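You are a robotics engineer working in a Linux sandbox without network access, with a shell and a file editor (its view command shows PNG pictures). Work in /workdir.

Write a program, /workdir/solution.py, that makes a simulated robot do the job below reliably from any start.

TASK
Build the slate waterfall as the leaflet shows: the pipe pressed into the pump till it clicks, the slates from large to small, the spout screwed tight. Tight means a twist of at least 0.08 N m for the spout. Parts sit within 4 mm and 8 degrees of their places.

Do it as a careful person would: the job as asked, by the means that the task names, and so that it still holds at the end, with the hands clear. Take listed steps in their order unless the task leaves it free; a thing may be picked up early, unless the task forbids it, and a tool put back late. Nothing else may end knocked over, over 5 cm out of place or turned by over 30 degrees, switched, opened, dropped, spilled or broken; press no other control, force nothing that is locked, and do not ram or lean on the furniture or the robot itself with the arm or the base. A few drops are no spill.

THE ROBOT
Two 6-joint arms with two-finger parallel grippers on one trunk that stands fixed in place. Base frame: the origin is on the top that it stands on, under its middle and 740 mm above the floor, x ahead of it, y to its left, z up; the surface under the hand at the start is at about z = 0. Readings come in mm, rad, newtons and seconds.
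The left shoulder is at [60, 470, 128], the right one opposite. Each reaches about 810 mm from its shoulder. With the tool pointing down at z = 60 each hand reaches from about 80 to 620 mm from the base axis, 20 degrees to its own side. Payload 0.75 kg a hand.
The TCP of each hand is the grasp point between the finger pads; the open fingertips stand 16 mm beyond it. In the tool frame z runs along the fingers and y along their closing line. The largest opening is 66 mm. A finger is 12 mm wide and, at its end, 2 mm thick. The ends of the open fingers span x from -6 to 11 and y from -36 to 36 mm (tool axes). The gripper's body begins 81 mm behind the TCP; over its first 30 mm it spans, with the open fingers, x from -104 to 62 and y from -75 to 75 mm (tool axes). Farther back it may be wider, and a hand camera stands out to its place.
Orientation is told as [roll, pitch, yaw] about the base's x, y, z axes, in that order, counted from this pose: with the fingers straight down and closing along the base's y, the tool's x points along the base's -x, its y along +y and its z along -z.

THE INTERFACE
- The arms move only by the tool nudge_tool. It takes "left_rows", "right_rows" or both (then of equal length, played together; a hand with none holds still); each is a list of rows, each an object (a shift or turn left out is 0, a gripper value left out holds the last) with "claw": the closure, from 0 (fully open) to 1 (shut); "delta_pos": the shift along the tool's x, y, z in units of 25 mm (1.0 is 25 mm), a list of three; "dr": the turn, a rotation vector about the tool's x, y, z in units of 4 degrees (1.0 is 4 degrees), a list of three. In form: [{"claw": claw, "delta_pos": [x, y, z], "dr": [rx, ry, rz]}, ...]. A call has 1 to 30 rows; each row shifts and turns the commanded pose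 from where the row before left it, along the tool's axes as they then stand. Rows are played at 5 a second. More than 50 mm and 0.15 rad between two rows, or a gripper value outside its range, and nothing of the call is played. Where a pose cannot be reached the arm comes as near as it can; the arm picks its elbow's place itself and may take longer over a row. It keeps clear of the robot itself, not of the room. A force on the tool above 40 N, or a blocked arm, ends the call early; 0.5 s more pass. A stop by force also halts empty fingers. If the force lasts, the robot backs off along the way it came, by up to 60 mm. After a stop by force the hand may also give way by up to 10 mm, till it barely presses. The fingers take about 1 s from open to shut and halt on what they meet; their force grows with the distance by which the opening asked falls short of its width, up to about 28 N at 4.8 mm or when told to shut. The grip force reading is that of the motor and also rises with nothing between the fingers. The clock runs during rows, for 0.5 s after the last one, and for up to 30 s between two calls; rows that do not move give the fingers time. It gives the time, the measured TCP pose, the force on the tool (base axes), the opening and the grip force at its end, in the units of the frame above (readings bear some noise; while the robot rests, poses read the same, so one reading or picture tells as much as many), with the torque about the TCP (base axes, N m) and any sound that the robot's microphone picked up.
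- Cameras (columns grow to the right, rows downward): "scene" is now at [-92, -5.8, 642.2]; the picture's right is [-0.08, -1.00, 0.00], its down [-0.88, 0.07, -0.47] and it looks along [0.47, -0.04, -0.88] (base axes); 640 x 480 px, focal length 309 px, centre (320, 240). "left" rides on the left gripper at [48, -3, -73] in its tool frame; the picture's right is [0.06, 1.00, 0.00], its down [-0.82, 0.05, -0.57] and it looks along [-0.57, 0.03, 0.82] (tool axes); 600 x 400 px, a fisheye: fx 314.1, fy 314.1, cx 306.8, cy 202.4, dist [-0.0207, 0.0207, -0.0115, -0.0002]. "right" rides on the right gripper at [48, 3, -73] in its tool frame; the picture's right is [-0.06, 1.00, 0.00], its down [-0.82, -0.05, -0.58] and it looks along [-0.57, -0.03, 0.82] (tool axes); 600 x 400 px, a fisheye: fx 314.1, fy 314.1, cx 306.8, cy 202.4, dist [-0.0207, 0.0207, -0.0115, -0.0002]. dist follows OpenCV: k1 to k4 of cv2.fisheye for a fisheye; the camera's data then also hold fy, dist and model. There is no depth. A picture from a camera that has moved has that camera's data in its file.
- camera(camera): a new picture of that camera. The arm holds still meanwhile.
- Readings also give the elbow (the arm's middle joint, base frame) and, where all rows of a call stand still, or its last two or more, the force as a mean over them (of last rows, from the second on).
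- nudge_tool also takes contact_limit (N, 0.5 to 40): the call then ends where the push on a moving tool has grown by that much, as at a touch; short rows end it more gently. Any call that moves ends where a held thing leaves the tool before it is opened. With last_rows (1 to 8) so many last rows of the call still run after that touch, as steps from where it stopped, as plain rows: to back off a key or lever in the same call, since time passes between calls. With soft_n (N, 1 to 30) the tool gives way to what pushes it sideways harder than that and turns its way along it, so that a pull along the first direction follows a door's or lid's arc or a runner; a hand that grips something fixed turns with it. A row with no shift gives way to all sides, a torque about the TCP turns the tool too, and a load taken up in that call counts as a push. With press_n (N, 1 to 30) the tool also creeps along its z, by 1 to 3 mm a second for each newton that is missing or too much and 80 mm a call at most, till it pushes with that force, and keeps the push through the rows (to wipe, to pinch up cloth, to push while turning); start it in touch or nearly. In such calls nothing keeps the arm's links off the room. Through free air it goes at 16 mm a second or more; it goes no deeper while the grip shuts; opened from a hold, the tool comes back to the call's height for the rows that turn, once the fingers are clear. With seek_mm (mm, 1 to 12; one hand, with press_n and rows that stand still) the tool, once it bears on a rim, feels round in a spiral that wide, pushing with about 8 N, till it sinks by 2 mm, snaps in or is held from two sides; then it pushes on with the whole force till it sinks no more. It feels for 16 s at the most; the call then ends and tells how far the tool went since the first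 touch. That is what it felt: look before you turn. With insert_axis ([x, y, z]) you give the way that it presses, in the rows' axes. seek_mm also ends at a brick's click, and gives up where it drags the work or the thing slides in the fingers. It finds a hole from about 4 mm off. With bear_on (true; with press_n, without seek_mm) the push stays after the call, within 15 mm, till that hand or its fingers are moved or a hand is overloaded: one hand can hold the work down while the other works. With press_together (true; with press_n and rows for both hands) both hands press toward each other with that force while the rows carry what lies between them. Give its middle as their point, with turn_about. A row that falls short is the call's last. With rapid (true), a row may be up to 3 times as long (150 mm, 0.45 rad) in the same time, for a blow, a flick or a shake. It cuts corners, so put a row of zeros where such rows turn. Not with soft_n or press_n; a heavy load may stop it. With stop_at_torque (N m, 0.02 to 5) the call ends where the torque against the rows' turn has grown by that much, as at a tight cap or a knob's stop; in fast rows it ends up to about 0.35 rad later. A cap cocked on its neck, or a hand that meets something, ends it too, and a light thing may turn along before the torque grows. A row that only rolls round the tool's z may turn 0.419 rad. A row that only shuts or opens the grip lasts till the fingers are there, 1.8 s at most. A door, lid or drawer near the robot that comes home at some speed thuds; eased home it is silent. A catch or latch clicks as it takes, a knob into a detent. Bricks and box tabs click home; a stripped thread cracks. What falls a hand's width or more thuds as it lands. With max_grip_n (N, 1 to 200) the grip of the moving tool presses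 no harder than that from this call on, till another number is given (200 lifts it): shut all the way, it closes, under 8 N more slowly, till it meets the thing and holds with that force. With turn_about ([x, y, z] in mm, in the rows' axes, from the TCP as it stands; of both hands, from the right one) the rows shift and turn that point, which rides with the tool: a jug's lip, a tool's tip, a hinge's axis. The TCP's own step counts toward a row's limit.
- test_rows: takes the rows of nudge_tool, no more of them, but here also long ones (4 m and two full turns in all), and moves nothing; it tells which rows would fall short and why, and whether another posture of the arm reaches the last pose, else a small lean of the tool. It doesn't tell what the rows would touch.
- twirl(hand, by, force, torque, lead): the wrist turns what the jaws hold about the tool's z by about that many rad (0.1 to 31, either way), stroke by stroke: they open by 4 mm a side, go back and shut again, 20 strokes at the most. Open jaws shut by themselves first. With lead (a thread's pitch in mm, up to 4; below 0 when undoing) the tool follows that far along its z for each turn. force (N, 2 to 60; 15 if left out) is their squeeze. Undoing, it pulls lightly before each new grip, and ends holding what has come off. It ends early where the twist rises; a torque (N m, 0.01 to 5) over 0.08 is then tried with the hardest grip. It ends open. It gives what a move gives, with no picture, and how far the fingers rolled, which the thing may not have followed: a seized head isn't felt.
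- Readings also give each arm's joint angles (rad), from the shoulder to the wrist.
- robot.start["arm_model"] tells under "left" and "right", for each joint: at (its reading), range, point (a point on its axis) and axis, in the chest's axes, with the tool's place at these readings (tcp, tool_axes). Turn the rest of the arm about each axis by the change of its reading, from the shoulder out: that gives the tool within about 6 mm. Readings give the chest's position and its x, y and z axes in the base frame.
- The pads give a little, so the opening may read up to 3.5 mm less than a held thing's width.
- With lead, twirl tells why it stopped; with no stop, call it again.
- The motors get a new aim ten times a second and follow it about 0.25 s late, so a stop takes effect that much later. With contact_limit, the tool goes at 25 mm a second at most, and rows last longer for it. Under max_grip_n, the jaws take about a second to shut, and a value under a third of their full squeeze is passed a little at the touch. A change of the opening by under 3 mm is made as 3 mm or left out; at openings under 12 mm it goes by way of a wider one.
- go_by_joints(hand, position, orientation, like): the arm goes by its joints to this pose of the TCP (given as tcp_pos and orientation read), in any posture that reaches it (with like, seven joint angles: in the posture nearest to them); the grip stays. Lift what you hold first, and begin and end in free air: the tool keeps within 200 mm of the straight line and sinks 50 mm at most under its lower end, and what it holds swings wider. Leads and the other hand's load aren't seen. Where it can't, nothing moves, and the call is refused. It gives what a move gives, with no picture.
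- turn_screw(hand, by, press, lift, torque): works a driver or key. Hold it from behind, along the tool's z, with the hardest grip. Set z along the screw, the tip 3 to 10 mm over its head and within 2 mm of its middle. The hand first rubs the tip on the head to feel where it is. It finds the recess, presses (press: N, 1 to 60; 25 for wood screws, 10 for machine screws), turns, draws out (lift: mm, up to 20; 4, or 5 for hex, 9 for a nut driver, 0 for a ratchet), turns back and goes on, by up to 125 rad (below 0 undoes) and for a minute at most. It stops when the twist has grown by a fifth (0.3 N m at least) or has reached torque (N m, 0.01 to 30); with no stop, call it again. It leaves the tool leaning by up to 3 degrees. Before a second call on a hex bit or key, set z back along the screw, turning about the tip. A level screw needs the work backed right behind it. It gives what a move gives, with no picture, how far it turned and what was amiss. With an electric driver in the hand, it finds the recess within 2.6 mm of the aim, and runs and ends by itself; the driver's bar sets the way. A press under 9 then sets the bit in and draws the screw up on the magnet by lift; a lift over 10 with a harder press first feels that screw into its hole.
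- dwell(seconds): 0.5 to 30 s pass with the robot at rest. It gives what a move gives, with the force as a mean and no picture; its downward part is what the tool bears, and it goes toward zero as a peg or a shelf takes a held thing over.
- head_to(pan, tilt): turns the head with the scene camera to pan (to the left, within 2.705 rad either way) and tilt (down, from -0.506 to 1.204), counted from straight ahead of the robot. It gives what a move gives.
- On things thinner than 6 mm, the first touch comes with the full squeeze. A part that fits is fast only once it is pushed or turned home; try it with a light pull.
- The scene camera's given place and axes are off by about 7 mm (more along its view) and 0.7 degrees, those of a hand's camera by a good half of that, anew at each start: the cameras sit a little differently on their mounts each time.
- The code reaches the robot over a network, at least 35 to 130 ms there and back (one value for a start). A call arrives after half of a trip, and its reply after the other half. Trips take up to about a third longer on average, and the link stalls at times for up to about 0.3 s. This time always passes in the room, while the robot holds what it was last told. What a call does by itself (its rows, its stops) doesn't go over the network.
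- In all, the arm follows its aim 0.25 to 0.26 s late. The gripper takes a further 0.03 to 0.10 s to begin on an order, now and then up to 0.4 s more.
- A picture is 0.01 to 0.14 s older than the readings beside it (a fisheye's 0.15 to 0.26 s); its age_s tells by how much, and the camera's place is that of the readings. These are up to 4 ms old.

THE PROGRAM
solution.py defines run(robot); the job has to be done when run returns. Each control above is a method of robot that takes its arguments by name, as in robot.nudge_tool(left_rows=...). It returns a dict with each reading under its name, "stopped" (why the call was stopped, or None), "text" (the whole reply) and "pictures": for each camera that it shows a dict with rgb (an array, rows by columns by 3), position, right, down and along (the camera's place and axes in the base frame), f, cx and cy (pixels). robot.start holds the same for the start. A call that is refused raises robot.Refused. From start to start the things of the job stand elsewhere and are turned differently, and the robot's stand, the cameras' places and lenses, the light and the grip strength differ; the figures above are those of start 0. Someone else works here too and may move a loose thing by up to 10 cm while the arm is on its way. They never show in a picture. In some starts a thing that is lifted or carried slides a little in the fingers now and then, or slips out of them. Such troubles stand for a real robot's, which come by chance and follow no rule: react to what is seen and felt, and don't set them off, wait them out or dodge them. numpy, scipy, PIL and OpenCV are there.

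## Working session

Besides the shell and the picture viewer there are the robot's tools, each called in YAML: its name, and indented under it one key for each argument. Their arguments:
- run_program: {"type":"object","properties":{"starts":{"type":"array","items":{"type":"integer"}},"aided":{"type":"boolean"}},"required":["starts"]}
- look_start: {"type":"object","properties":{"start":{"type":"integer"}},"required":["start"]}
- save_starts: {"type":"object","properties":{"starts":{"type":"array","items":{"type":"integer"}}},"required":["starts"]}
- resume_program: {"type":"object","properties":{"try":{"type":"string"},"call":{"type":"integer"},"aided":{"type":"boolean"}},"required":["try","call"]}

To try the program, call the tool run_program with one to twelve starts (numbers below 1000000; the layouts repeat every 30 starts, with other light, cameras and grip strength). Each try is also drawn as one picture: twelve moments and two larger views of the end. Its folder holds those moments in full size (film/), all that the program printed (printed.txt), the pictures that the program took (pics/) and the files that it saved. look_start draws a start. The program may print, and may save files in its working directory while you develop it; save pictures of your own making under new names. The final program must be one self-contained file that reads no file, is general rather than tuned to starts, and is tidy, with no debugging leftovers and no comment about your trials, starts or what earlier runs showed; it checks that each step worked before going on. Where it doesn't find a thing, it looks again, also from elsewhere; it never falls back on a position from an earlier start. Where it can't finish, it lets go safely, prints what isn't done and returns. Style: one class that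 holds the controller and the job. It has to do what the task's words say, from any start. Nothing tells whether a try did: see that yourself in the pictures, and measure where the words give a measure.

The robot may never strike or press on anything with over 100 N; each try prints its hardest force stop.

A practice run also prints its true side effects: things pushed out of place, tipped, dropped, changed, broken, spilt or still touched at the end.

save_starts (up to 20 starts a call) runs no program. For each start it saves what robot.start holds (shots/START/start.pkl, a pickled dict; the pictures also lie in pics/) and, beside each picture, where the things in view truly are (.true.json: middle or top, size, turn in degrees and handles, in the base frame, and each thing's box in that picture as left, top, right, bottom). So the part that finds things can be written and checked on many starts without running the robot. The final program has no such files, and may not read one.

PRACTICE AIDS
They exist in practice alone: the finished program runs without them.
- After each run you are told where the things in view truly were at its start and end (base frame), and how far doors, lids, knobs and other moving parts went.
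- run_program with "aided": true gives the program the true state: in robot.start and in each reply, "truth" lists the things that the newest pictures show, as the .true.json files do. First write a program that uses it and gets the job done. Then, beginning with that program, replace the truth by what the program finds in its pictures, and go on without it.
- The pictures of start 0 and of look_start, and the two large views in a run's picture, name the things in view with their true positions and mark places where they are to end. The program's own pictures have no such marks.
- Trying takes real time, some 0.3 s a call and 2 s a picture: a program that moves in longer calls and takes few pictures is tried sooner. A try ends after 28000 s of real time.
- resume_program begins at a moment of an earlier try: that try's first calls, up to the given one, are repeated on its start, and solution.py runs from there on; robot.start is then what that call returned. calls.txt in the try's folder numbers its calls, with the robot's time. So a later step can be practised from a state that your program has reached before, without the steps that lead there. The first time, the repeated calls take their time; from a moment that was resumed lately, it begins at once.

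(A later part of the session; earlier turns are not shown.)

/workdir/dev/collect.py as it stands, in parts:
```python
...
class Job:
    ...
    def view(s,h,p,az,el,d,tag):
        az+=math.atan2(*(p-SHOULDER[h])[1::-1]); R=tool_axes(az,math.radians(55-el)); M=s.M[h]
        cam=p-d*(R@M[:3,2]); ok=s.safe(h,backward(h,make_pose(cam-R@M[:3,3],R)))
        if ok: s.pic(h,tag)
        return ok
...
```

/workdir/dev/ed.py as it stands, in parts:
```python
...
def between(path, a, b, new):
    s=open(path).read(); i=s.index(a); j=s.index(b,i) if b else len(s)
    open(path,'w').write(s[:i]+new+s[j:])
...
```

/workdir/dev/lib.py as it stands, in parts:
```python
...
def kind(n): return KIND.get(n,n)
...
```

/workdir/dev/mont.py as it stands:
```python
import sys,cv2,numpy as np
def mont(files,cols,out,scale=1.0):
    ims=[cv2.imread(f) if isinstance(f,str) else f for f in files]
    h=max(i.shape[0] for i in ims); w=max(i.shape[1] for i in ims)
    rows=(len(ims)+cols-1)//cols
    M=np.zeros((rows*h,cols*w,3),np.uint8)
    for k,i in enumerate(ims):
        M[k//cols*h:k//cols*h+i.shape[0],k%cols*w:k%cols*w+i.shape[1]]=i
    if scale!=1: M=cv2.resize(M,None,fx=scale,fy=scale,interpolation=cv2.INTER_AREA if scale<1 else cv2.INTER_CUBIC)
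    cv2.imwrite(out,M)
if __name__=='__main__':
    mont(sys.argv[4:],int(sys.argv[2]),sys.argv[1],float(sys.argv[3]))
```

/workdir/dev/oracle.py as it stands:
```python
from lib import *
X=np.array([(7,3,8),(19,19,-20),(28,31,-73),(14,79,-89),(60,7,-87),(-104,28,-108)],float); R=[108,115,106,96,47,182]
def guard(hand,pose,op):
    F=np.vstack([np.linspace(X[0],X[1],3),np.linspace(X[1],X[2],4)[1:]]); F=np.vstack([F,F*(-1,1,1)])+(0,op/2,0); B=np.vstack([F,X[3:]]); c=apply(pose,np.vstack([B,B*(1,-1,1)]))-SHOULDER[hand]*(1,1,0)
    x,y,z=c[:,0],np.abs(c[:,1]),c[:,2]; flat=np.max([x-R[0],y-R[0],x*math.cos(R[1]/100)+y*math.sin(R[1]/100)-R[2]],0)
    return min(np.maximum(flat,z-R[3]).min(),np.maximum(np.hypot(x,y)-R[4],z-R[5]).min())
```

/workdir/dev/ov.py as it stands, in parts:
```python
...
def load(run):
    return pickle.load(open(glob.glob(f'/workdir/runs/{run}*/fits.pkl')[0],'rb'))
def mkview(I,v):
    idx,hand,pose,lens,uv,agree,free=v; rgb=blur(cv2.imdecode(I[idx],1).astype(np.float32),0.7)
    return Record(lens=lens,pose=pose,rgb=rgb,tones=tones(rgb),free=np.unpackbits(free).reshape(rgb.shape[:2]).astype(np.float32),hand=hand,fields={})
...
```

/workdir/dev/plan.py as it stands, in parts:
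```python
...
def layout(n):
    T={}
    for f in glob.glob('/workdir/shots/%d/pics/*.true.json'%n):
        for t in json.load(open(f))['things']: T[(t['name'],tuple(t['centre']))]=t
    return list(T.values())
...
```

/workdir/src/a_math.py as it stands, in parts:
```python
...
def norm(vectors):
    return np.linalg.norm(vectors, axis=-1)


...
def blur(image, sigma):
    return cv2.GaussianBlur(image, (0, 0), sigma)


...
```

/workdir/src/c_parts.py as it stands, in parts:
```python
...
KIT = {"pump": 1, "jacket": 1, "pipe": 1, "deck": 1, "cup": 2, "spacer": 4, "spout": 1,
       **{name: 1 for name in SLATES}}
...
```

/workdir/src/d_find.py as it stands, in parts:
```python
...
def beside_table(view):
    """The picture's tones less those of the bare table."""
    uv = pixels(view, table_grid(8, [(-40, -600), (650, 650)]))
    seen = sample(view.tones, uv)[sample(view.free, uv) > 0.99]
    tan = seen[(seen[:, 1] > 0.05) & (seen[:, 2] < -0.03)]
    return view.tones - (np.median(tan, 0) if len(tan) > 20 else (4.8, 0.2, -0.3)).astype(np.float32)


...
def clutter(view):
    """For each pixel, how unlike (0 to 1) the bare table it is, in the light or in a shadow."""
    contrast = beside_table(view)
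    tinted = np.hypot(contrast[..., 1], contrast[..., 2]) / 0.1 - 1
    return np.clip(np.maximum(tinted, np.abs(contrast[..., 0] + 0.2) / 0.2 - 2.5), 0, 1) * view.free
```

```bash
cd /workdir; ls shots | tr '\n' ' '; ls shots/12 shots/12/pics; cat dev/plan.py; python3 - <<'E'
import json,glob
T=json.load(open(glob.glob('/workdir/shots/12/pics/*scene*.true.json')[0]))
T=T if isinstance(T,list) else T.get('things',T)
for t in T: print(t)
E
```

```text
0 1 10 11 12 13 14 15 16 17 18 19 2 20 21 22 23 24 25 26 27 28 29 3 4 5 6 7 8 9 shots/12:
pics
start.pkl

shots/12/pics:
000_left.json
000_left.png
000_left.true.json
000_right.json
000_right.png
000_right.true.json
000_scene.json
000_scene.png
000_scene.true.json
from lib import *
import json,time
from oracle import guard
def layout(n):
    T={}
    for f in glob.glob('/workdir/shots/%d/pics/*.true.json'%n):
        for t in json.load(open(f))['things']: T[(t['name'],tuple(t['centre']))]=t
    return list(T.values())
LEAF=pickle.load(open('/workdir/dev/leaf.pkl','rb'))
def job(T,n_):
    s=Builder.__new__(Builder); s.random=np.random.default_rng(0)
    s.arms={h:Record(calibration=np.zeros(19),sightings=[],held=None,parked=True,q=PARKED[h],opening=66) for h in HANDS}
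    s.leaflets,s.stands,s.hints,s.refuted,s.loose,s.built,s.setbacks=[],[],[],[],[],[],[]; s.sighted_by=None; s.wall=wall_behind(upright(490,0)); s.n=0
    def acc(h,path,op): s.n+=1; return min(guard(h,forward(h,q),op) for q in path)>4
    s.accepted=acc
    s.overview=Record(lens=Record(dist=None,fx=1,fy=1,cx=0,cy=0),pose=upright(0,0,-1000))
    for t in T:
        k=kind(t['name'])
        if k=='basin': s.basin=Record(kind=k,pose=tpose(t),step=None); s.built=[s.basin]
        elif k in KIT: s.loose.append(Record(kind=k,pose=tpose(t)))
        elif k=='leaflet': s.leaflets.append(Record(kind=k,pose=upright(t['centre'][0]-76,t['centre'][1])))
    s.leaflets=[Record(kind='leaflet',pose=upright(*xy)) for xy in LEAF[n_]]; s.wall=wall_behind(s.leaflets[0].pose)
    return s
import lib; lib.clutter=lambda v: np.zeros((9,9),np.float32)
def cramp(s,p,pose):
    q=s.joints_for(p.hand,pose@p.grip.pose); return guard(p.hand,forward(p.hand,q),p.grip.width+11)
def check(s,name):
    out=[]
    for st in STEPS:
        th=[t for t in s.loose if t.kind==st.kind]
        if th:
            t=th[0]; p=s.plan_direct(t,st); r=None
            if p is None or p.cost>=7: r=s.plan_relay(t,st)
            direct=p is not None and (r is None or p.cost<r.cost+2); b=p if direct else r
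            if b is None: out.append("NONE %s(%.0f,%.0f)"%(st.kind,*t.pose[:2,3]))
            else:
                c=(cramp(s,b,b.start),cramp(s,b,b.end))
                if b.cost>7 or min(c)<12: out.append("%s%s(%.0f,%.0f) w%d l%d c%.1f g%.0f/%.0f"%(st.kind,'' if direct else '*',*t.pose[:2,3],b.grip.width,b.grip.lean,b.cost,*c))
            s.loose=[x for x in s.loose if x is not t]
        else: out.append('?'+st.kind[:4])
        s.built.append(Record(kind=st.kind,pose=s.goal(st),step=st))
    print(name,"basin",s.basin.pose[:2,3],"%.0f"%math.degrees(yaw_of(s.basin.pose)),'tests',s.n,'; '.join(out),flush=True)
if __name__=='__main__':
    for n in map(int,sys.argv[1:]): check(job(layout(n),n),n)
{'name': 'waterfall basin', 'centre': [305.0, -10.0, 28.0], 'size': [220.0, 160.0, 56.0], 'yaw': -90.0, 'tilt': 0, 'foot_top_z': [0.0, 56.0], 'box': [261, 191, 356, 263]}
{'name': 'cordless pump', 'centre': [480.0, 368.0, 17.0], 'size': [40.0, 32.0, 34.0], 'yaw': 65.0, 'tilt': 0, 'foot_top_z': [0.0, 34.0], 'box': [156, 177, 179, 196]}
{'name': 'filter jacket', 'centre': [179.0, 255.0, 13.0], 'size': [58.0, 50.0, 26.0], 'yaw': 120.0, 'tilt': 0, 'foot_top_z': [0.0, 26.0], 'box': [178, 268, 214, 302]}
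{'name': 'basin deck', 'centre': [362.0, 211.0, 11.0], 'size': [208.0, 148.0, 21.0], 'yaw': 8.0, 'tilt': 0, 'foot_top_z': [0.0, 21.0], 'box': [193, 185, 256, 260]}
{'name': 'largest slate', 'centre': [146.0, -216.0, 5.0], 'size': [124.0, 56.0, 10.0], 'yaw': 171.0, 'tilt': 0, 'foot_top_z': [0.0, 10.0], 'box': [387, 257, 413, 307]}
{'name': 'spacer', 'centre': [507.0, -375.0, 7.0], 'size': [24.0, 24.0, 14.0], 'yaw': 74.0, 'tilt': 0, 'foot_top_z': [0.0, 14.0], 'box': [420, 158, 430, 167]}
{'name': 'large slate', 'centre': [127.0, 21.0, 5.0], 'size': [106.0, 52.0, 10.0], 'yaw': -163.0, 'tilt': 0, 'foot_top_z': [0.0, 10.0], 'box': [285, 276, 315, 321]}
{'name': 'spacer', 'centre': [306.0, -525.0, 7.0], 'size': [24.0, 24.0, 14.0], 'yaw': -111.0, 'tilt': 0, 'foot_top_z': [0.0, 14.0], 'box': [494, 209, 506, 219]}
{'name': 'middle slate', 'centre': [447.0, -75.0, 5.0], 'size': [88.0, 48.0, 10.0], 'yaw': -15.0, 'tilt': 0, 'foot_top_z': [0.0, 10.0], 'box': [317, 174, 336, 193]}
{'name': 'spacer', 'centre': [361.0, -425.0, 7.0], 'size': [24.0, 24.0, 14.0], 'yaw': 51.0, 'tilt': 0, 'foot_top_z': [0.0, 14.0], 'box': [452, 196, 463, 206]}
{'name': 'small slate', 'centre': [447.0, -196.0, 5.0], 'size': [70.0, 44.0, 10.0], 'yaw': -11.0, 'tilt': 0, 'foot_top_z': [0.0, 10.0], 'box': [361, 173, 377, 194]}
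{'name': 'spacer', 'centre': [510.0, -268.0, 7.0], 'size': [24.0, 24.0, 14.0], 'yaw': 59.0, 'tilt': 0, 'foot_top_z': [0.0, 14.0], 'box': [384, 160, 393, 169]}
{'name': 'smallest slate', 'centre': [275.0, -454.0, 5.0], 'size': [52.0, 40.0, 10.0], 'yaw': 136.0, 'tilt': 0, 'foot_top_z': [0.0, 10.0], 'box': [469, 217, 488, 236]}
{'name': 'plant cup', 'centre': [164.0, -311.0, 33.0], 'size': [38.0, 38.0, 66.0], 'yaw': -69.0, 'tilt': 0, 'foot_top_z': [0.0, 66.0], 'box': [431, 255, 451, 276]}
{'name': 'plant cup', 'centre': [412.0, -315.0, 33.0], 'size': [38.0, 38.0, 66.0], 'yaw': -12.0, 'tilt': 0, 'foot_top_z': [0.0, 66.0], 'box': [407, 173, 424, 194]}
{'name': 'riser pipe', 'centre': [283.0, 354.0, 84.0], 'size': [12.0, 12.0, 158.0], 'yaw': -68.0, 'tilt': 0, 'foot_top_z': [5.0, 163.0], 'box': [124, 213, 161, 248]}
```

```bash
cd /workdir; cat > dev/others.py <<'E'
import json,glob,re,collections
from lib import *
from plan import layout
names=collections.Counter()
for n in range(30):
    T=layout(n)
    oth=[t for t in T if kind(t['name']) not in KIT and kind(t['name'])!='basin']
    for t in oth: names[(t['name'],tuple(t['size']))]+=1
    out=[]
    for t in T:
        if kind(t['name']) in KIT:
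            for o in oth:
                if 'leaflet' in o['name']: continue
                d=np.hypot(*(np.array(t['centre'][:2])-o['centre'][:2]))
                if d<130: out.append('%s-%s %.0f'%(t['name'].split()[-1],o['name'],d))
    print(n,len(oth),'; '.join(out))
for k,v in names.items(): print(k,v)
E
cd dev; python3 others.py; grep -n "def kind" -A8 lib.py
```

```text
0 0 
1 0 
2 0 
3 0 
4 0 
5 0 
6 0 
7 0 
8 0 
9 0 
10 0 
11 0 
12 0 
13 0 
14 0 
15 0 
16 0 
17 0 
18 0 
19 0 
20 0 
21 0 
22 0 
23 0 
24 0 
25 0 
26 0 
27 0 
28 0 
29 0 
30:def kind(n): return KIND.get(n,n)
31-def draw(view,items,scale=1,crop=None,gamma=1):
32-    im=cv2.resize(np.uint8(255*np.clip(view.rgb[:,:,::-1].astype(np.float32)/255,0,1)**gamma*(0.6+0.4*view.free[...,None])),None,fx=scale,fy=scale,interpolation=cv2.INTER_CUBIC)
33-    for shape,pose,col in items:
34-        for u,v in visible_edges(view,shape,pose).uv:
35-            if abs(u)<2000 and abs(v)<2000: cv2.circle(im,(int(((u+.5)*scale-.5)*16),int(((v+.5)*scale-.5)*16)),10,col,-1,cv2.LINE_AA,4)
36-    if crop is not None:
37-        c,r=crop; im=cv2.getRectSubPix(im,(int(2*r*scale),int(2*r*scale)),(float(c[0]*scale),float(c[1]*scale)))
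38-    return np.ascontiguousarray(im[::-1,::-1]) if view.lens.dist is not None else im
```

View /workdir/runs/055_start162/film.png

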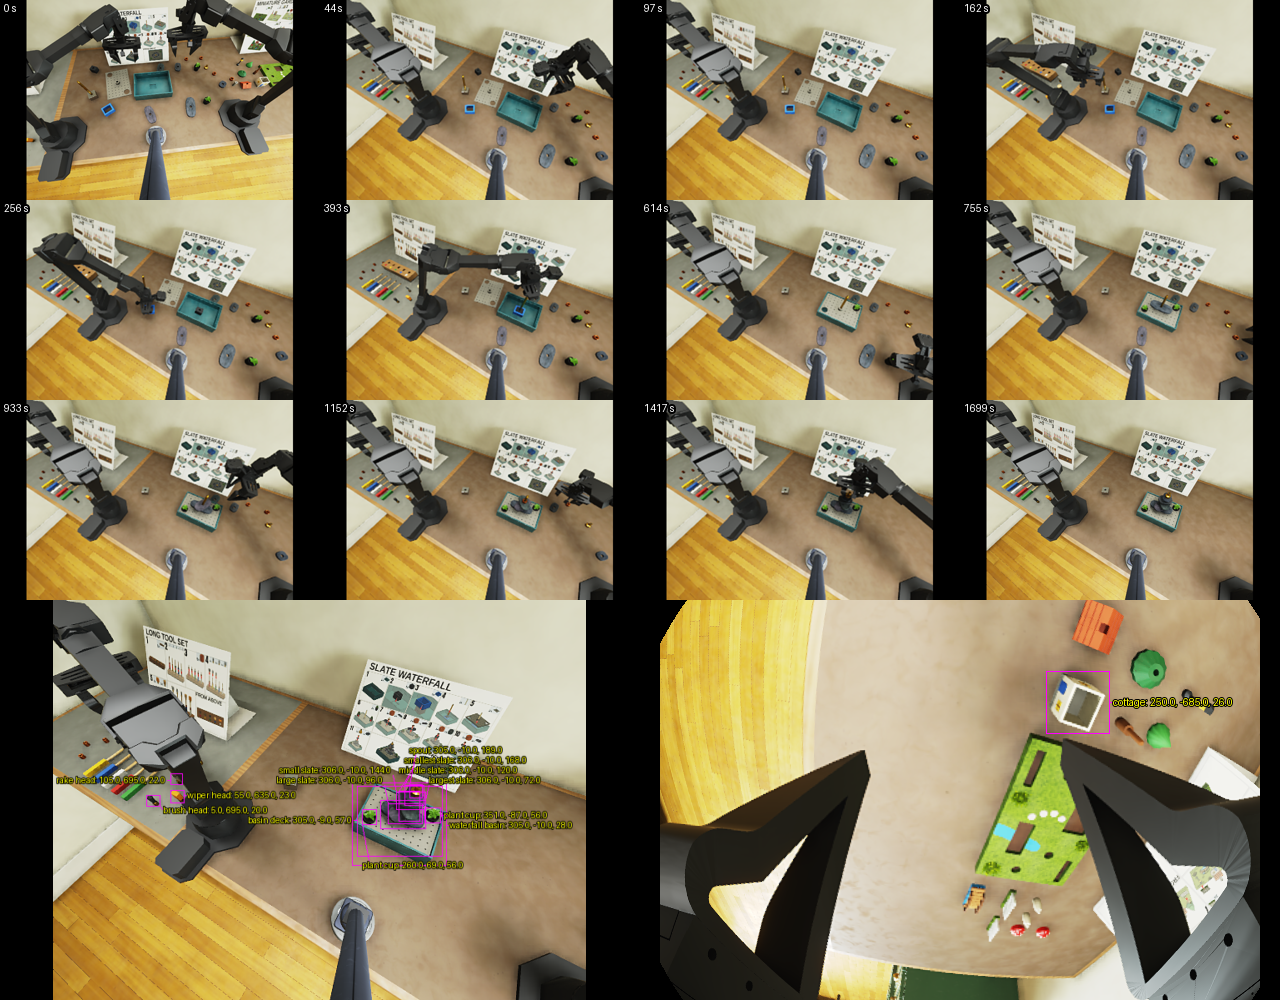

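```bash
cd /workdir; cat dev/raw.py dev/ov.py; sed -n 1,213p src/b_edges.py | sed -n 1,90p; awk '$1>=925 && $1<=975' runs/055_start162/log.txt | cut -c1-220
```

```text
from ov import *
# raw.py RUN n...: whole pictures of these fits
F,I=load(sys.argv[1]); ims=[]
for a in sys.argv[2:]:
    f=F[int(a)]; v=f['views'][-1]; im=cv2.imdecode(I[v[0]],1)[:,:,::-1]
    im=np.ascontiguousarray(im[::-1,::-1]); cv2.putText(im,'%s t%d'%(a,f['t']),(4,14),0,.5,(0,255,255)); ims.append(im)
mont(ims,min(3,len(ims)),'/workdir/view/a.png')
from lib import *
def load(run):
    return pickle.load(open(glob.glob(f'/workdir/runs/{run}*/fits.pkl')[0],'rb'))
def mkview(I,v):
    idx,hand,pose,lens,uv,agree,free=v; rgb=blur(cv2.imdecode(I[idx],1).astype(np.float32),0.7)
    return Record(lens=lens,pose=pose,rgb=rgb,tones=tones(rgb),free=np.unpackbits(free).reshape(rgb.shape[:2]).astype(np.float32),hand=hand,fields={})
def tile(I,f,v,size=420,full=False,pose=None):
    V=mkview(I,v); sh=SHAPES[f['kind']]; pose=f['pose'] if pose is None else pose; e=visible_edges(V,sh,pose).uv
    e=e[(e[:,0]>0)&(e[:,0]<600)&(e[:,1]>0)&(e[:,1]<400)]
    c,r=((300,200),300) if full or not len(e) else ((e.max(0)+e.min(0))/2,max(np.ptp(e,axis=0).max()/2+15,40))
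    sc=size/2/r; im=cv2.resize(np.uint8(255*np.clip(V.rgb[:,:,::-1]/255,0,1)**.75*(0.7+0.3*V.free[...,None])),None,fx=sc,fy=sc,interpolation=cv2.INTER_CUBIC)
    P=lambda p:(int(((p[0]+.5)*sc-.5)*16),int(((p[1]+.5)*sc-.5)*16))
    for p in e: cv2.circle(im,P(p),14,(0,0,255),-1,cv2.LINE_AA,4)
    for p,a in zip(v[4],v[5]):
        if a>.3: cv2.circle(im,P(p),12,(0,255,0),-1,cv2.LINE_AA,4)
    im=cv2.copyMakeBorder(im,size,size,size,size,cv2.BORDER_CONSTANT); im=cv2.getRectSubPix(im,(size,size),(float(c[0]*sc+size),float(c[1]*sc+size)))
    im=np.ascontiguousarray(im[::-1,::-1]) if V.lens.dist is not None else im
    cv2.putText(im,f"{f['n']} {f['who']} {f['kind']} {f['support']:.2f}",(4,14),0,.45,(0,255,255)); return im
if __name__=='__main__':
    ims=[]
    for a in sys.argv[1:]:
        if '_' in a: F,I=load(a); continue
        n=int(a.rstrip('f')); f=F[n]; f['n']=n
        ims+=[tile(I,f,v,full=a.endswith('f')) for v in f['views']]
    mont(ims,min(len(ims),4 if len(ims)>6 else 3),'/workdir/view/a.png')
# ---------------------------------------------------------------- fitting the edges of a part to pictures
# A shape has a table of edge samples: point, tangent, the normals of the two faces that meet there,
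# and how rough the edge is. Round parts also list the pieces of their profile (radius and height
# at both ends), whose flanks depend on the viewpoint.

def circle(diameter, centre=(0, 0), count=48):
    angles = np.arange(count) * 2 * math.pi / count
    return centre + diameter / 2 * np.c_[np.cos(angles), np.sin(angles)]


def rectangle(length, width):
    return np.array([(1, -1), (1, 1), (-1, 1), (-1, -1)]) * (length / 2, width / 2)


def oval(length, width):
    unit = circle(2, count=64)
    return np.sign(unit) * np.abs(unit) ** (2 / 3) * (length / 2, width / 2)


def loop(outline, z, face=1, rough=0.0):
    """Samples along an outline that runs anticlockwise round solid matter, or clockwise round a hole.
    It bounds a top (`face` 1) or an underside (-1)."""
    ring = np.vstack([outline, outline[:1]])
    along = np.r_[0, np.cumsum(norm(np.diff(ring, axis=0)))]
    count = int(4 * math.sqrt(along[-1]))
    at = (np.arange(count) + 0.5) / count * along[-1]

    def point(s):
        return np.c_[np.interp(s, along, ring[:, 0]), np.interp(s, along, ring[:, 1]), np.full(count, z)]

    tangents = point(at + 0.3) - point(at - 0.3)
    tangents /= norm(tangents)[:, None]
    return np.c_[point(at), tangents, np.cross(tangents, UP), np.tile(np.r_[face * UP, rough], (count, 1))]


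def hole(outline, z):
    return loop(outline[::-1], z)


def box_edges(length, width, height):
    outline = rectangle(length, width)
    corners = [[x, y, z, 0, 0, 1, np.sign(x), 0, 0, 0, np.sign(y), 0, 0]
               for x, y in outline for z in np.linspace(0, height, 10)[2:-1]]
    return np.vstack([loop(outline, height), loop(outline, 0, -1, rough=1.0)[::2], corners])


def flanks(profile, eye, rough):
    """Samples along the outline of a round part as it is seen from `eye` (in its own frame)."""
    rows = []
    heading, distance = math.atan2(eye[1], eye[0]), norm(eye[:2]) + 1e-6
    for r0, z0, r1, z1 in profile:
        slope = (r1 - r0) / (z1 - z0)
        cosine = (r0 + slope * (eye[2] - z0)) / distance
        for side in (-1, 1) if abs(cosine) < 0.7 and distance * (z1 - z0) > 3 * abs(eye[2] - z0) else ():
            angle = heading + side * math.acos(cosine)
            outward = np.array([math.cos(angle), math.sin(angle), 0])
            tangent = (outward * slope + UP) / math.hypot(slope, 1)
            for z in np.linspace(z0, z1, int(2 * math.sqrt(z1 - z0)) + 2)[1:-1]:
                rows.append(np.r_[outward * (r0 + slope * (z - z0)) + z * UP, tangent, outward, 0, 0, 0, rough])
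    return np.array(rows).reshape(-1, 13)


def visible_edges(view, shape, pose):
    """The samples that face the camera, with their pixels and outward normals in the picture."""
    eye = apply(inverse(pose), view.pose[:3, 3])
    table = np.vstack([shape.edges, flanks(shape.profile, eye, shape.rough), *(shape.details if norm(eye) < 330 else ())])
    sight = eye - table[:, :3]
    sight /= norm(sight)[:, None]
    toward = np.c_[(sight * table[:, 6:9]).sum(1), (sight * table[:, 9:12]).sum(1)]
    crease = (toward.min(1) > 0.05) & (table[:, 11] == 1)
    shown = crease | (toward.max(1) > 0.05) & (toward.min(1) < 0) | ~table[:, 9:12].any(1)
    table, crease = table[shown], crease[shown]
    uv, ahead, outward = pixels(view, apply(pose, table[:, :3] + 0.2 * np.stack([0 * table[:, :3], table[:, 3:6],
                                                                               table[:, 6:9]])))
    normals = (ahead - uv)[:, ::-1] * (1, -1) / (norm(ahead - uv)[:, None] + 1e-9)
    normals *= np.where(((outward - uv) * normals).sum(1) < 0, -1, 1)[:, None]
    return Record(points=table[:, :3], uv=uv, normals=normals, crease=crease,
                  outer=(table[:, :2] * table[:, 6:8]).sum(1) > 0,
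                  slack=np.hypot(1, table[:, 12] * view.lens.fx / norm(eye - table[:, :3])))


def edge_field(view, sigma):
    """Direction (as a doubled angle) and distinctness (0 to 1) of the colour edges at one scale."""
    if sigma not in view.fields:
        image = blur(view.tones * np.float32([1, 0.8, 0.8]), sigma)
        du, dv = (cv2.Sobel(image, cv2.CV_32F, *order) / 8 for order in ((1, 0), (0, 1)))
        uu, vv, uv = (du * du).sum(2), (dv * dv).sum(2), (du * dv).sum(2)
        view.fields[sigma] = np.dstack([uu - vv, 2 * uv]) / (uu + vv + (0.06 / (sigma + 0.7)) ** 2)[..., None]
    return view.fields[sigma] * view.free[..., None]

 926 confirm -> True right spacer (308.8 -525.4 0.0 y0.0 t0.0) 1.90 #513 true spacer [306.0, -525.0, 7.0] y-111
 940 measure -> pipe seen True #524 sup 0.86 rel (-0.2 -0.2 25.6 y150.4 t0.8)
 940 measure -> deck seen True #538 sup 0.93 rel (1.2 0.0 45.7 y-180.0 t0.4)
 940 measure -> large slate seen True #539 sup 0.73 rel (0.1 -1.8 90.9 y-120.1 t0.5)
 940 inspect -> right basin (307.8 -10.0 0.0 y90.1 t0.0) true waterfall basin [305.0, -10.0, 28.0] y-90
 940 pick spacer right lean 24 w 24 cost 1.8 from (308.8 -525.4 0.0 y-60.0 t0.0) to (308.6 -10.1 101.0 y60.2 t0.0)
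 950 closely spacer joint #540 0.74 alone #542 0.71  moved [ 0.4 -0.  -1.5] [0. 0. 0.]
 957 steps 48:-0.6,0.6,-1.3|2 38:-1.2,0.3,-1.5|3 30:-1.1,-0.2,-1.0|2 23:-0.2,-0.3,0.2|3 17:0.0,0.1,-0.2|2 12:-0.6,-0.0,-0.1|2 8:-0.3,-0.4,0.2|3
 963 check_hold -> #544 sup 0.90 moved [0.  0.2 0.4] [0.2 0.  0. ] at (309.0 -526.0 100.6 y-60.2 t0.4) w22.9
 963 pick -> width 22.9
 963 place right
 972 check_hold -> #545 sup 0.90 moved [ 0. -0. -0.] [0. 0. 0.] at (310.2 -8.8 208.2 y59.9 t0.4) w22.9
 972 fit#546 check_guide basin sup 0.97 seen 0.41 n90 moved [-0.   0.4 -0.1] [ 0.  0. -0.]
 972 fit#547 check_guide pipe sup 0.71 seen 0.72 n77 moved [-0.3 -0.3 -0.2] [0. 0. 0.]
```

```bash
cd /workdir/dev; cat > cl.py <<'E'
from ov import *
# cl.py RUN n...: picture and clutter map
ims=[]
for a in sys.argv[1:]:
    if '_' in a: F,I=load(a); continue
    f=F[int(a)]; V=mkview(I,f['views'][-1])
    im=np.ascontiguousarray(np.uint8(V.rgb[::-1,::-1,::-1])); c=np.uint8(255*clutter(V))[::-1,::-1]
    cv2.putText(im,'%s t%d'%(a,f['t']),(4,14),0,.5,(0,255,255)); ims+=[im,np.dstack([c]*3)]
mont(ims,2,'/workdir/view/a.png')
E
python3 cl.py 055_start162 511 542 544; sed -n 150,237p ../src/a_math.py
```

```text
    return -leverage(hand, q, point)[2] / 1000 / JOINT_STIFFNESS


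def way_of(change):
    return np.clip(change / 1.2e-3, -1, 1)


# An arm's calibration: joint offsets, the camera's shift and turn on its mount, the base's shift
# and tilt, and the sag of shoulder and elbow at full stretch. These are their expected sizes.
CALIBRATION_SPREAD = np.r_[np.radians([1.0, 0.6, 0.6, 2.5, 2.0, 2.5]), [3.5] * 3, np.radians([0.4] * 3),
                           [2.5, 2.5, 1.5], np.radians([0.12, 0.12]), np.radians([0.3, 0.3])]


def joint_errors(q, calibration):
    errors = np.zeros_like(q) + calibration[:6]
    fore = np.sin(q[..., 1] + q[..., 2])
    errors[..., 1] += calibration[17] * (np.sin(q[..., 1] + 0.2) + fore) / 2
    errors[..., 2] += calibration[18] * fore
    return errors


def base_error(hand, calibration):
    tilt = turn(0, calibration[15]) @ turn(1, calibration[16])
    return make_pose(SHOULDER[hand] - tilt @ SHOULDER[hand] + calibration[12:15], tilt)


def true_tool(hand, q, calibration):
    """Where the TCP and the tool axes truly are when the motors read q."""
    base = base_error(hand, calibration)
    tcp, axes = chain(hand, q + joint_errors(q, calibration))[2:]
    return apply(base, tcp), base[:3, :3] @ axes


def true_mount(mount, calibration):
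    return make_pose(mount[:3, 3] + calibration[6:9], from_rotvec(calibration[9:12]) @ mount[:3, :3])


# ---------------------------------------------------------------- cameras

def project(lens, points):
    """Pixels of points given in the camera's frame."""
    x, y, z = np.moveaxis(points, -1, 0)
    if lens.dist is None:
        scale = 1 / np.maximum(z, 1e-3)
    else:
        radius = np.hypot(x, y) + 1e-9
        angle = np.minimum(np.arctan2(radius, z), 1.45)
        scale = angle * np.polyval(np.r_[lens.dist[::-1], 1], angle ** 2) / radius
    return np.stack([lens.cx + lens.fx * scale * x, lens.cy + lens.fy * scale * y], -1)


def pixels(view, points):
    return project(view.lens, (np.asarray(points, float) - view.pose[:3, 3]) @ view.pose[:3, :3])


def sample(image, uv):
    """Interpolated values of an image at pixels uv (any shape), zero outside of it."""
    flat = np.asarray(uv, np.float32).reshape(-1, 2)
    padded = np.zeros((-(-max(len(flat), 1) // 512) * 512, 2), np.float32)
    padded[:len(flat)] = flat
    values = cv2.remap(image, padded.reshape(-1, 512, 2), None, cv2.INTER_LINEAR)
    return values.reshape((-1,) + image.shape[2:])[:len(flat)].reshape(uv.shape[:-1] + image.shape[2:])


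def blur(image, sigma):
    return cv2.GaussianBlur(image, (0, 0), sigma)


def tones(rgb):
    """Log brightness, redness and blueness."""
    red, green, blue = np.moveaxis(np.log(rgb.astype(np.float32) + 12), -1, 0)
    return np.stack([(red + green + blue) / 3, red - green, blue - green], -1)


def make_view(picture):
    lens = Record(fx=picture["f"], fy=picture.get("fy", picture["f"]), cx=picture["cx"], cy=picture["cy"],
                  dist=np.array(picture["dist"]) if picture.get("dist") is not None else None)
    axes = from_rotvec(to_rotvec(np.array([picture["right"], picture["down"], picture["along"]]).T))
    rgb = blur(np.asarray(picture["rgb"], np.float32), 0.7)
    free = np.zeros(rgb.shape[:2], np.float32)
    free[3:-3, 3:-3] = 1
    if lens.dist is not None:
        rows, columns = np.indices(free.shape)
        free[np.hypot(columns - lens.cx, rows - lens.cy) > 1.02 * lens.fx] = 0
    return Record(lens=lens, pose=make_pose(picture["position"], axes), rgb=rgb, tones=tones(rgb), free=free,
                  hand=None, q=None, fields={})
```

View /workdir/view/a.png

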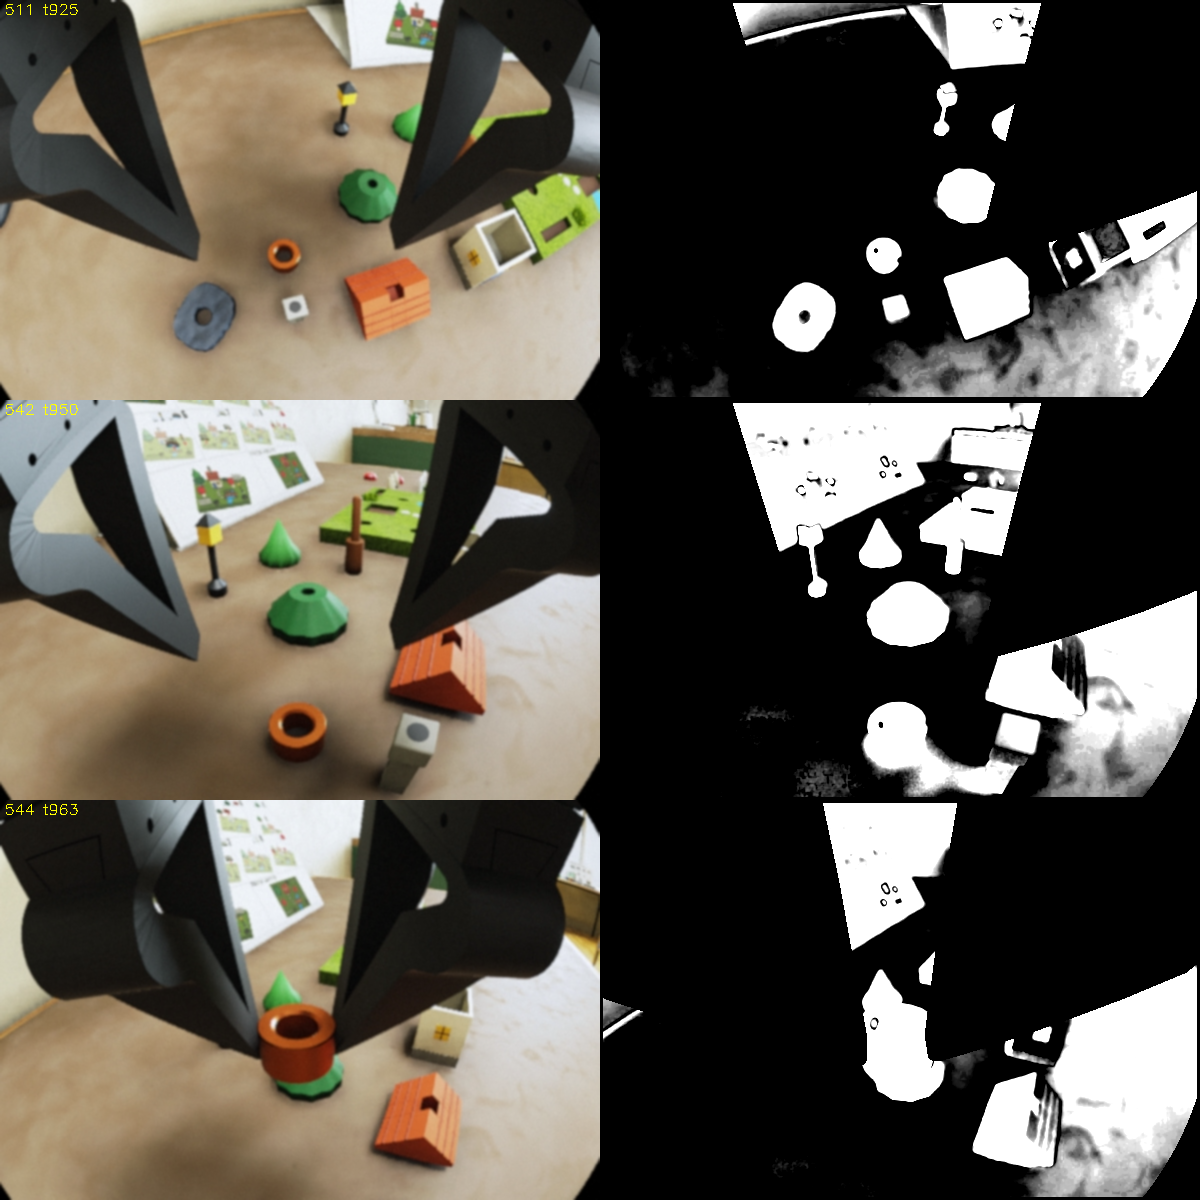

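```bash
cd /workdir; grep -n "def hide" -A16 src/a_math.py src/b_edges.py | head -40; grep -n "def prism" -A4 src/*.py; grep -n "overview" src/*.py dev/hook.py; cat dev/ed.py; sed -n 1,29p dev/lib.py
```

```text
src/b_edges.py:198:def hide(view, corners, margin=3):
src/b_edges.py-199-    """Marks the convex body with these corners as hiding what lies behind it."""
src/b_edges.py-200-    corners = np.asarray(corners, float)
src/b_edges.py-201-    share = np.linspace(0, 1, 7)[:, None, None, None]
src/b_edges.py-202-    points = apply(inverse(view.pose), (corners[:, None] * share + corners * (1 - share)).reshape(-1, 3))
src/b_edges.py-203-    points = points[points[:, 2] > 0.15 * norm(points)]
src/b_edges.py-204-    if len(points):
src/b_edges.py-205-        outline = cv2.convexHull(np.int32(np.round(project(view.lens, points))))
src/b_edges.py-206-        cv2.fillConvexPoly(view.free, outline, 0)
src/b_edges.py-207-        cv2.polylines(view.free, [outline], True, 0, 2 * margin + 1)
src/b_edges.py-208-
src/b_edges.py-209-
src/b_edges.py-210-def prism(outline, bottom, top):
src/b_edges.py-211-    return np.vstack([np.c_[outline, np.full(len(outline), z)] for z in (bottom, top)])
src/b_edges.py-212-
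src/b_edges.py-213-
src/b_edges.py:210:def prism(outline, bottom, top):
src/b_edges.py-211-    return np.vstack([np.c_[outline, np.full(len(outline), z)] for z in (bottom, top)])
src/b_edges.py-212-
src/b_edges.py-213-
src/g_job.py:56:        self.basin = self.sighted_by = self.overview = self.plan = None
src/g_job.py:305:        self.overview = views[1]
src/g_job.py:630:        strewn = sample(blur(clutter(self.overview), 0.25 * radius + 3), pixels(self.overview, spots))
dev/hook.py:70:    d = {k: v for k, v in s.__dict__.items() if k not in ("robot", "overview")}
dev/hook.py:80:    s = Builder.__new__(Builder); s.__dict__.update(U(io.BytesIO(zlib.decompress(base64.b64decode(blob)))).load()); s.robot = robot; s.overview = None; LOG.job = s
def sub(path, old, new, count=1):
    s=open(path).read()
    assert s.count(old)>=1, (path, old)
    open(path,'w').write(s.replace(old,new,count))
def between(path, a, b, new):
    s=open(path).read(); i=s.index(a); j=s.index(b,i) if b else len(s)
    open(path,'w').write(s[:i]+new+s[j:])
A,B,C,D,E,F,G=['/workdir/src/'+n+'.py' for n in 'a_math b_edges c_parts d_find e_adjust f_space g_job'.split()]
H='/workdir/dev/hook.py'
import glob,pickle,sys
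sys.path.insert(0,'/workdir/dev')
from mont import mont
for _f in sorted(glob.glob('/workdir/src/[a-z]_*.py')): exec(compile(open(_f).read(),_f,'exec'))
np.set_printoptions(precision=2,suppress=True,linewidth=170)
def truth_of(L):
    T={}
    for l in L:
        for t in l.get('truth',[]): T[(t['name'],tuple(t['centre']))]=t
    return list(T.values())
def tpose(t): return upright(t['centre'][0],t['centre'][1],t['foot_top_z'][0],math.radians(t['yaw']))
def draw(view,items,scale=1,crop=None):
    im=cv2.resize(np.uint8(np.clip(view.rgb[:,:,::-1]*(0.6+0.4*view.free[...,None]),0,255)),None,fx=scale,fy=scale,interpolation=cv2.INTER_CUBIC)
    for shape,pose,col in items:
        for u,v in visible_edges(view,shape,pose)[1]:
            if abs(u)<2000 and abs(v)<2000: cv2.circle(im,(int(((u+.5)*scale-.5)*16),int(((v+.5)*scale-.5)*16)),10,col,-1,cv2.LINE_AA,4)
    if crop is not None:
        c,r=crop; im=cv2.getRectSubPix(im,(int(2*r*scale),int(2*r*scale)),(float(c[0]*scale),float(c[1]*scale)))
    return np.ascontiguousarray(im[::-1,::-1]) if view.lens.dist is not None else im
def read_pose(r,h):
    return make_pose(r[h+'_tcp_pos'],Rotation.from_euler('xyz',r[h+'_orientation']).as_matrix()@TOOL_DOWN)
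def handview(l,mounts={}):
    h=list(l['pictures'])[0]; v=make_view(l['pictures'][h]); r=l['read']; P=read_pose(r,h)
    v.hand=h; v.mount=inverse(P)@v.pose; v.nominal=v.pose.copy()
    qj=np.delete(np.array(r[h+'_joint angles']),2)*JOINT_SIGN[h]
    c=[backward(h,P,f) for f in(False,True)]; v.q=min(c,key=lambda q:norm(q-qj)) if c[0] is not None else qj; v.qj=qj; v.width=r[h+'_grip_width']
    return v
def setcal(v,cal): v.pose=make_pose(*true_tool(v.hand,v.q,cal))@true_mount(v.mount,cal); return v
KIND={'waterfall basin':'basin','cordless pump':'pump','filter jacket':'jacket','basin deck':'deck','riser pipe':'pipe','plant cup':'cup'}
```

```bash
cd /workdir; cp -r src src_055; cat > /tmp/e.py <<'E'
exec(open('/workdir/dev/ed.py').read())
between(D,'def clutter(view):',None,'''def clutter(view):
    """For each pixel, how unlike (0 to 1) the bare table round it is, in the light or in a shadow."""
    contrast = beside_table(view)
    for _ in range(4):
        unlike = np.maximum(norm(contrast[..., 1:]) / 0.09 - 1, np.abs(contrast[..., 0] + 0.25) / 0.15 - 3.3)
        bare = np.dstack([view.free * (unlike < 0.5)] * 3)
        contrast = contrast - blur(contrast * bare, 20) / (blur(bare, 20) + 0.1)
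    return np.clip(unlike, 0, 1) * view.free
''')
E
python3 /tmp/e.py; cd dev; grep -n "def norm" -A3 ../src/a_math.py; python3 - <<'E'
from ov import *
for r in ('055_start162','055_start159','055_start160','055_start161','055_start165','055_start151'):
    F,I=load(r); print(r,[ (i,f['kind'][:5]) for i,f in enumerate(F) if f['who']=='recognise' and f['kind'] in('spacer','spout') and f['views'][0][1]=='right'][:60:5])
E
python3 cl.py 055_start162 511 542 055_start159 849
```

```text
54:def norm(vectors):
55-    return np.linalg.norm(vectors, axis=-1)
56-
57-
055_start162 [(269, 'space'), (408, 'spout'), (512, 'spout'), (650, 'spout'), (758, 'spout')]
055_start159 [(273, 'space'), (409, 'space'), (422, 'space'), (435, 'spout'), (487, 'space'), (627, 'space'), (816, 'space')]
055_start160 [(287, 'space'), (431, 'space'), (512, 'space'), (623, 'spout')]
055_start161 [(267, 'space'), (493, 'space'), (678, 'spout'), (801, 'space'), (880, 'space')]
055_start165 [(259, 'spout'), (632, 'space')]
055_start151 [(285, 'spout'), (457, 'space'), (596, 'spout'), (755, 'space')]
```

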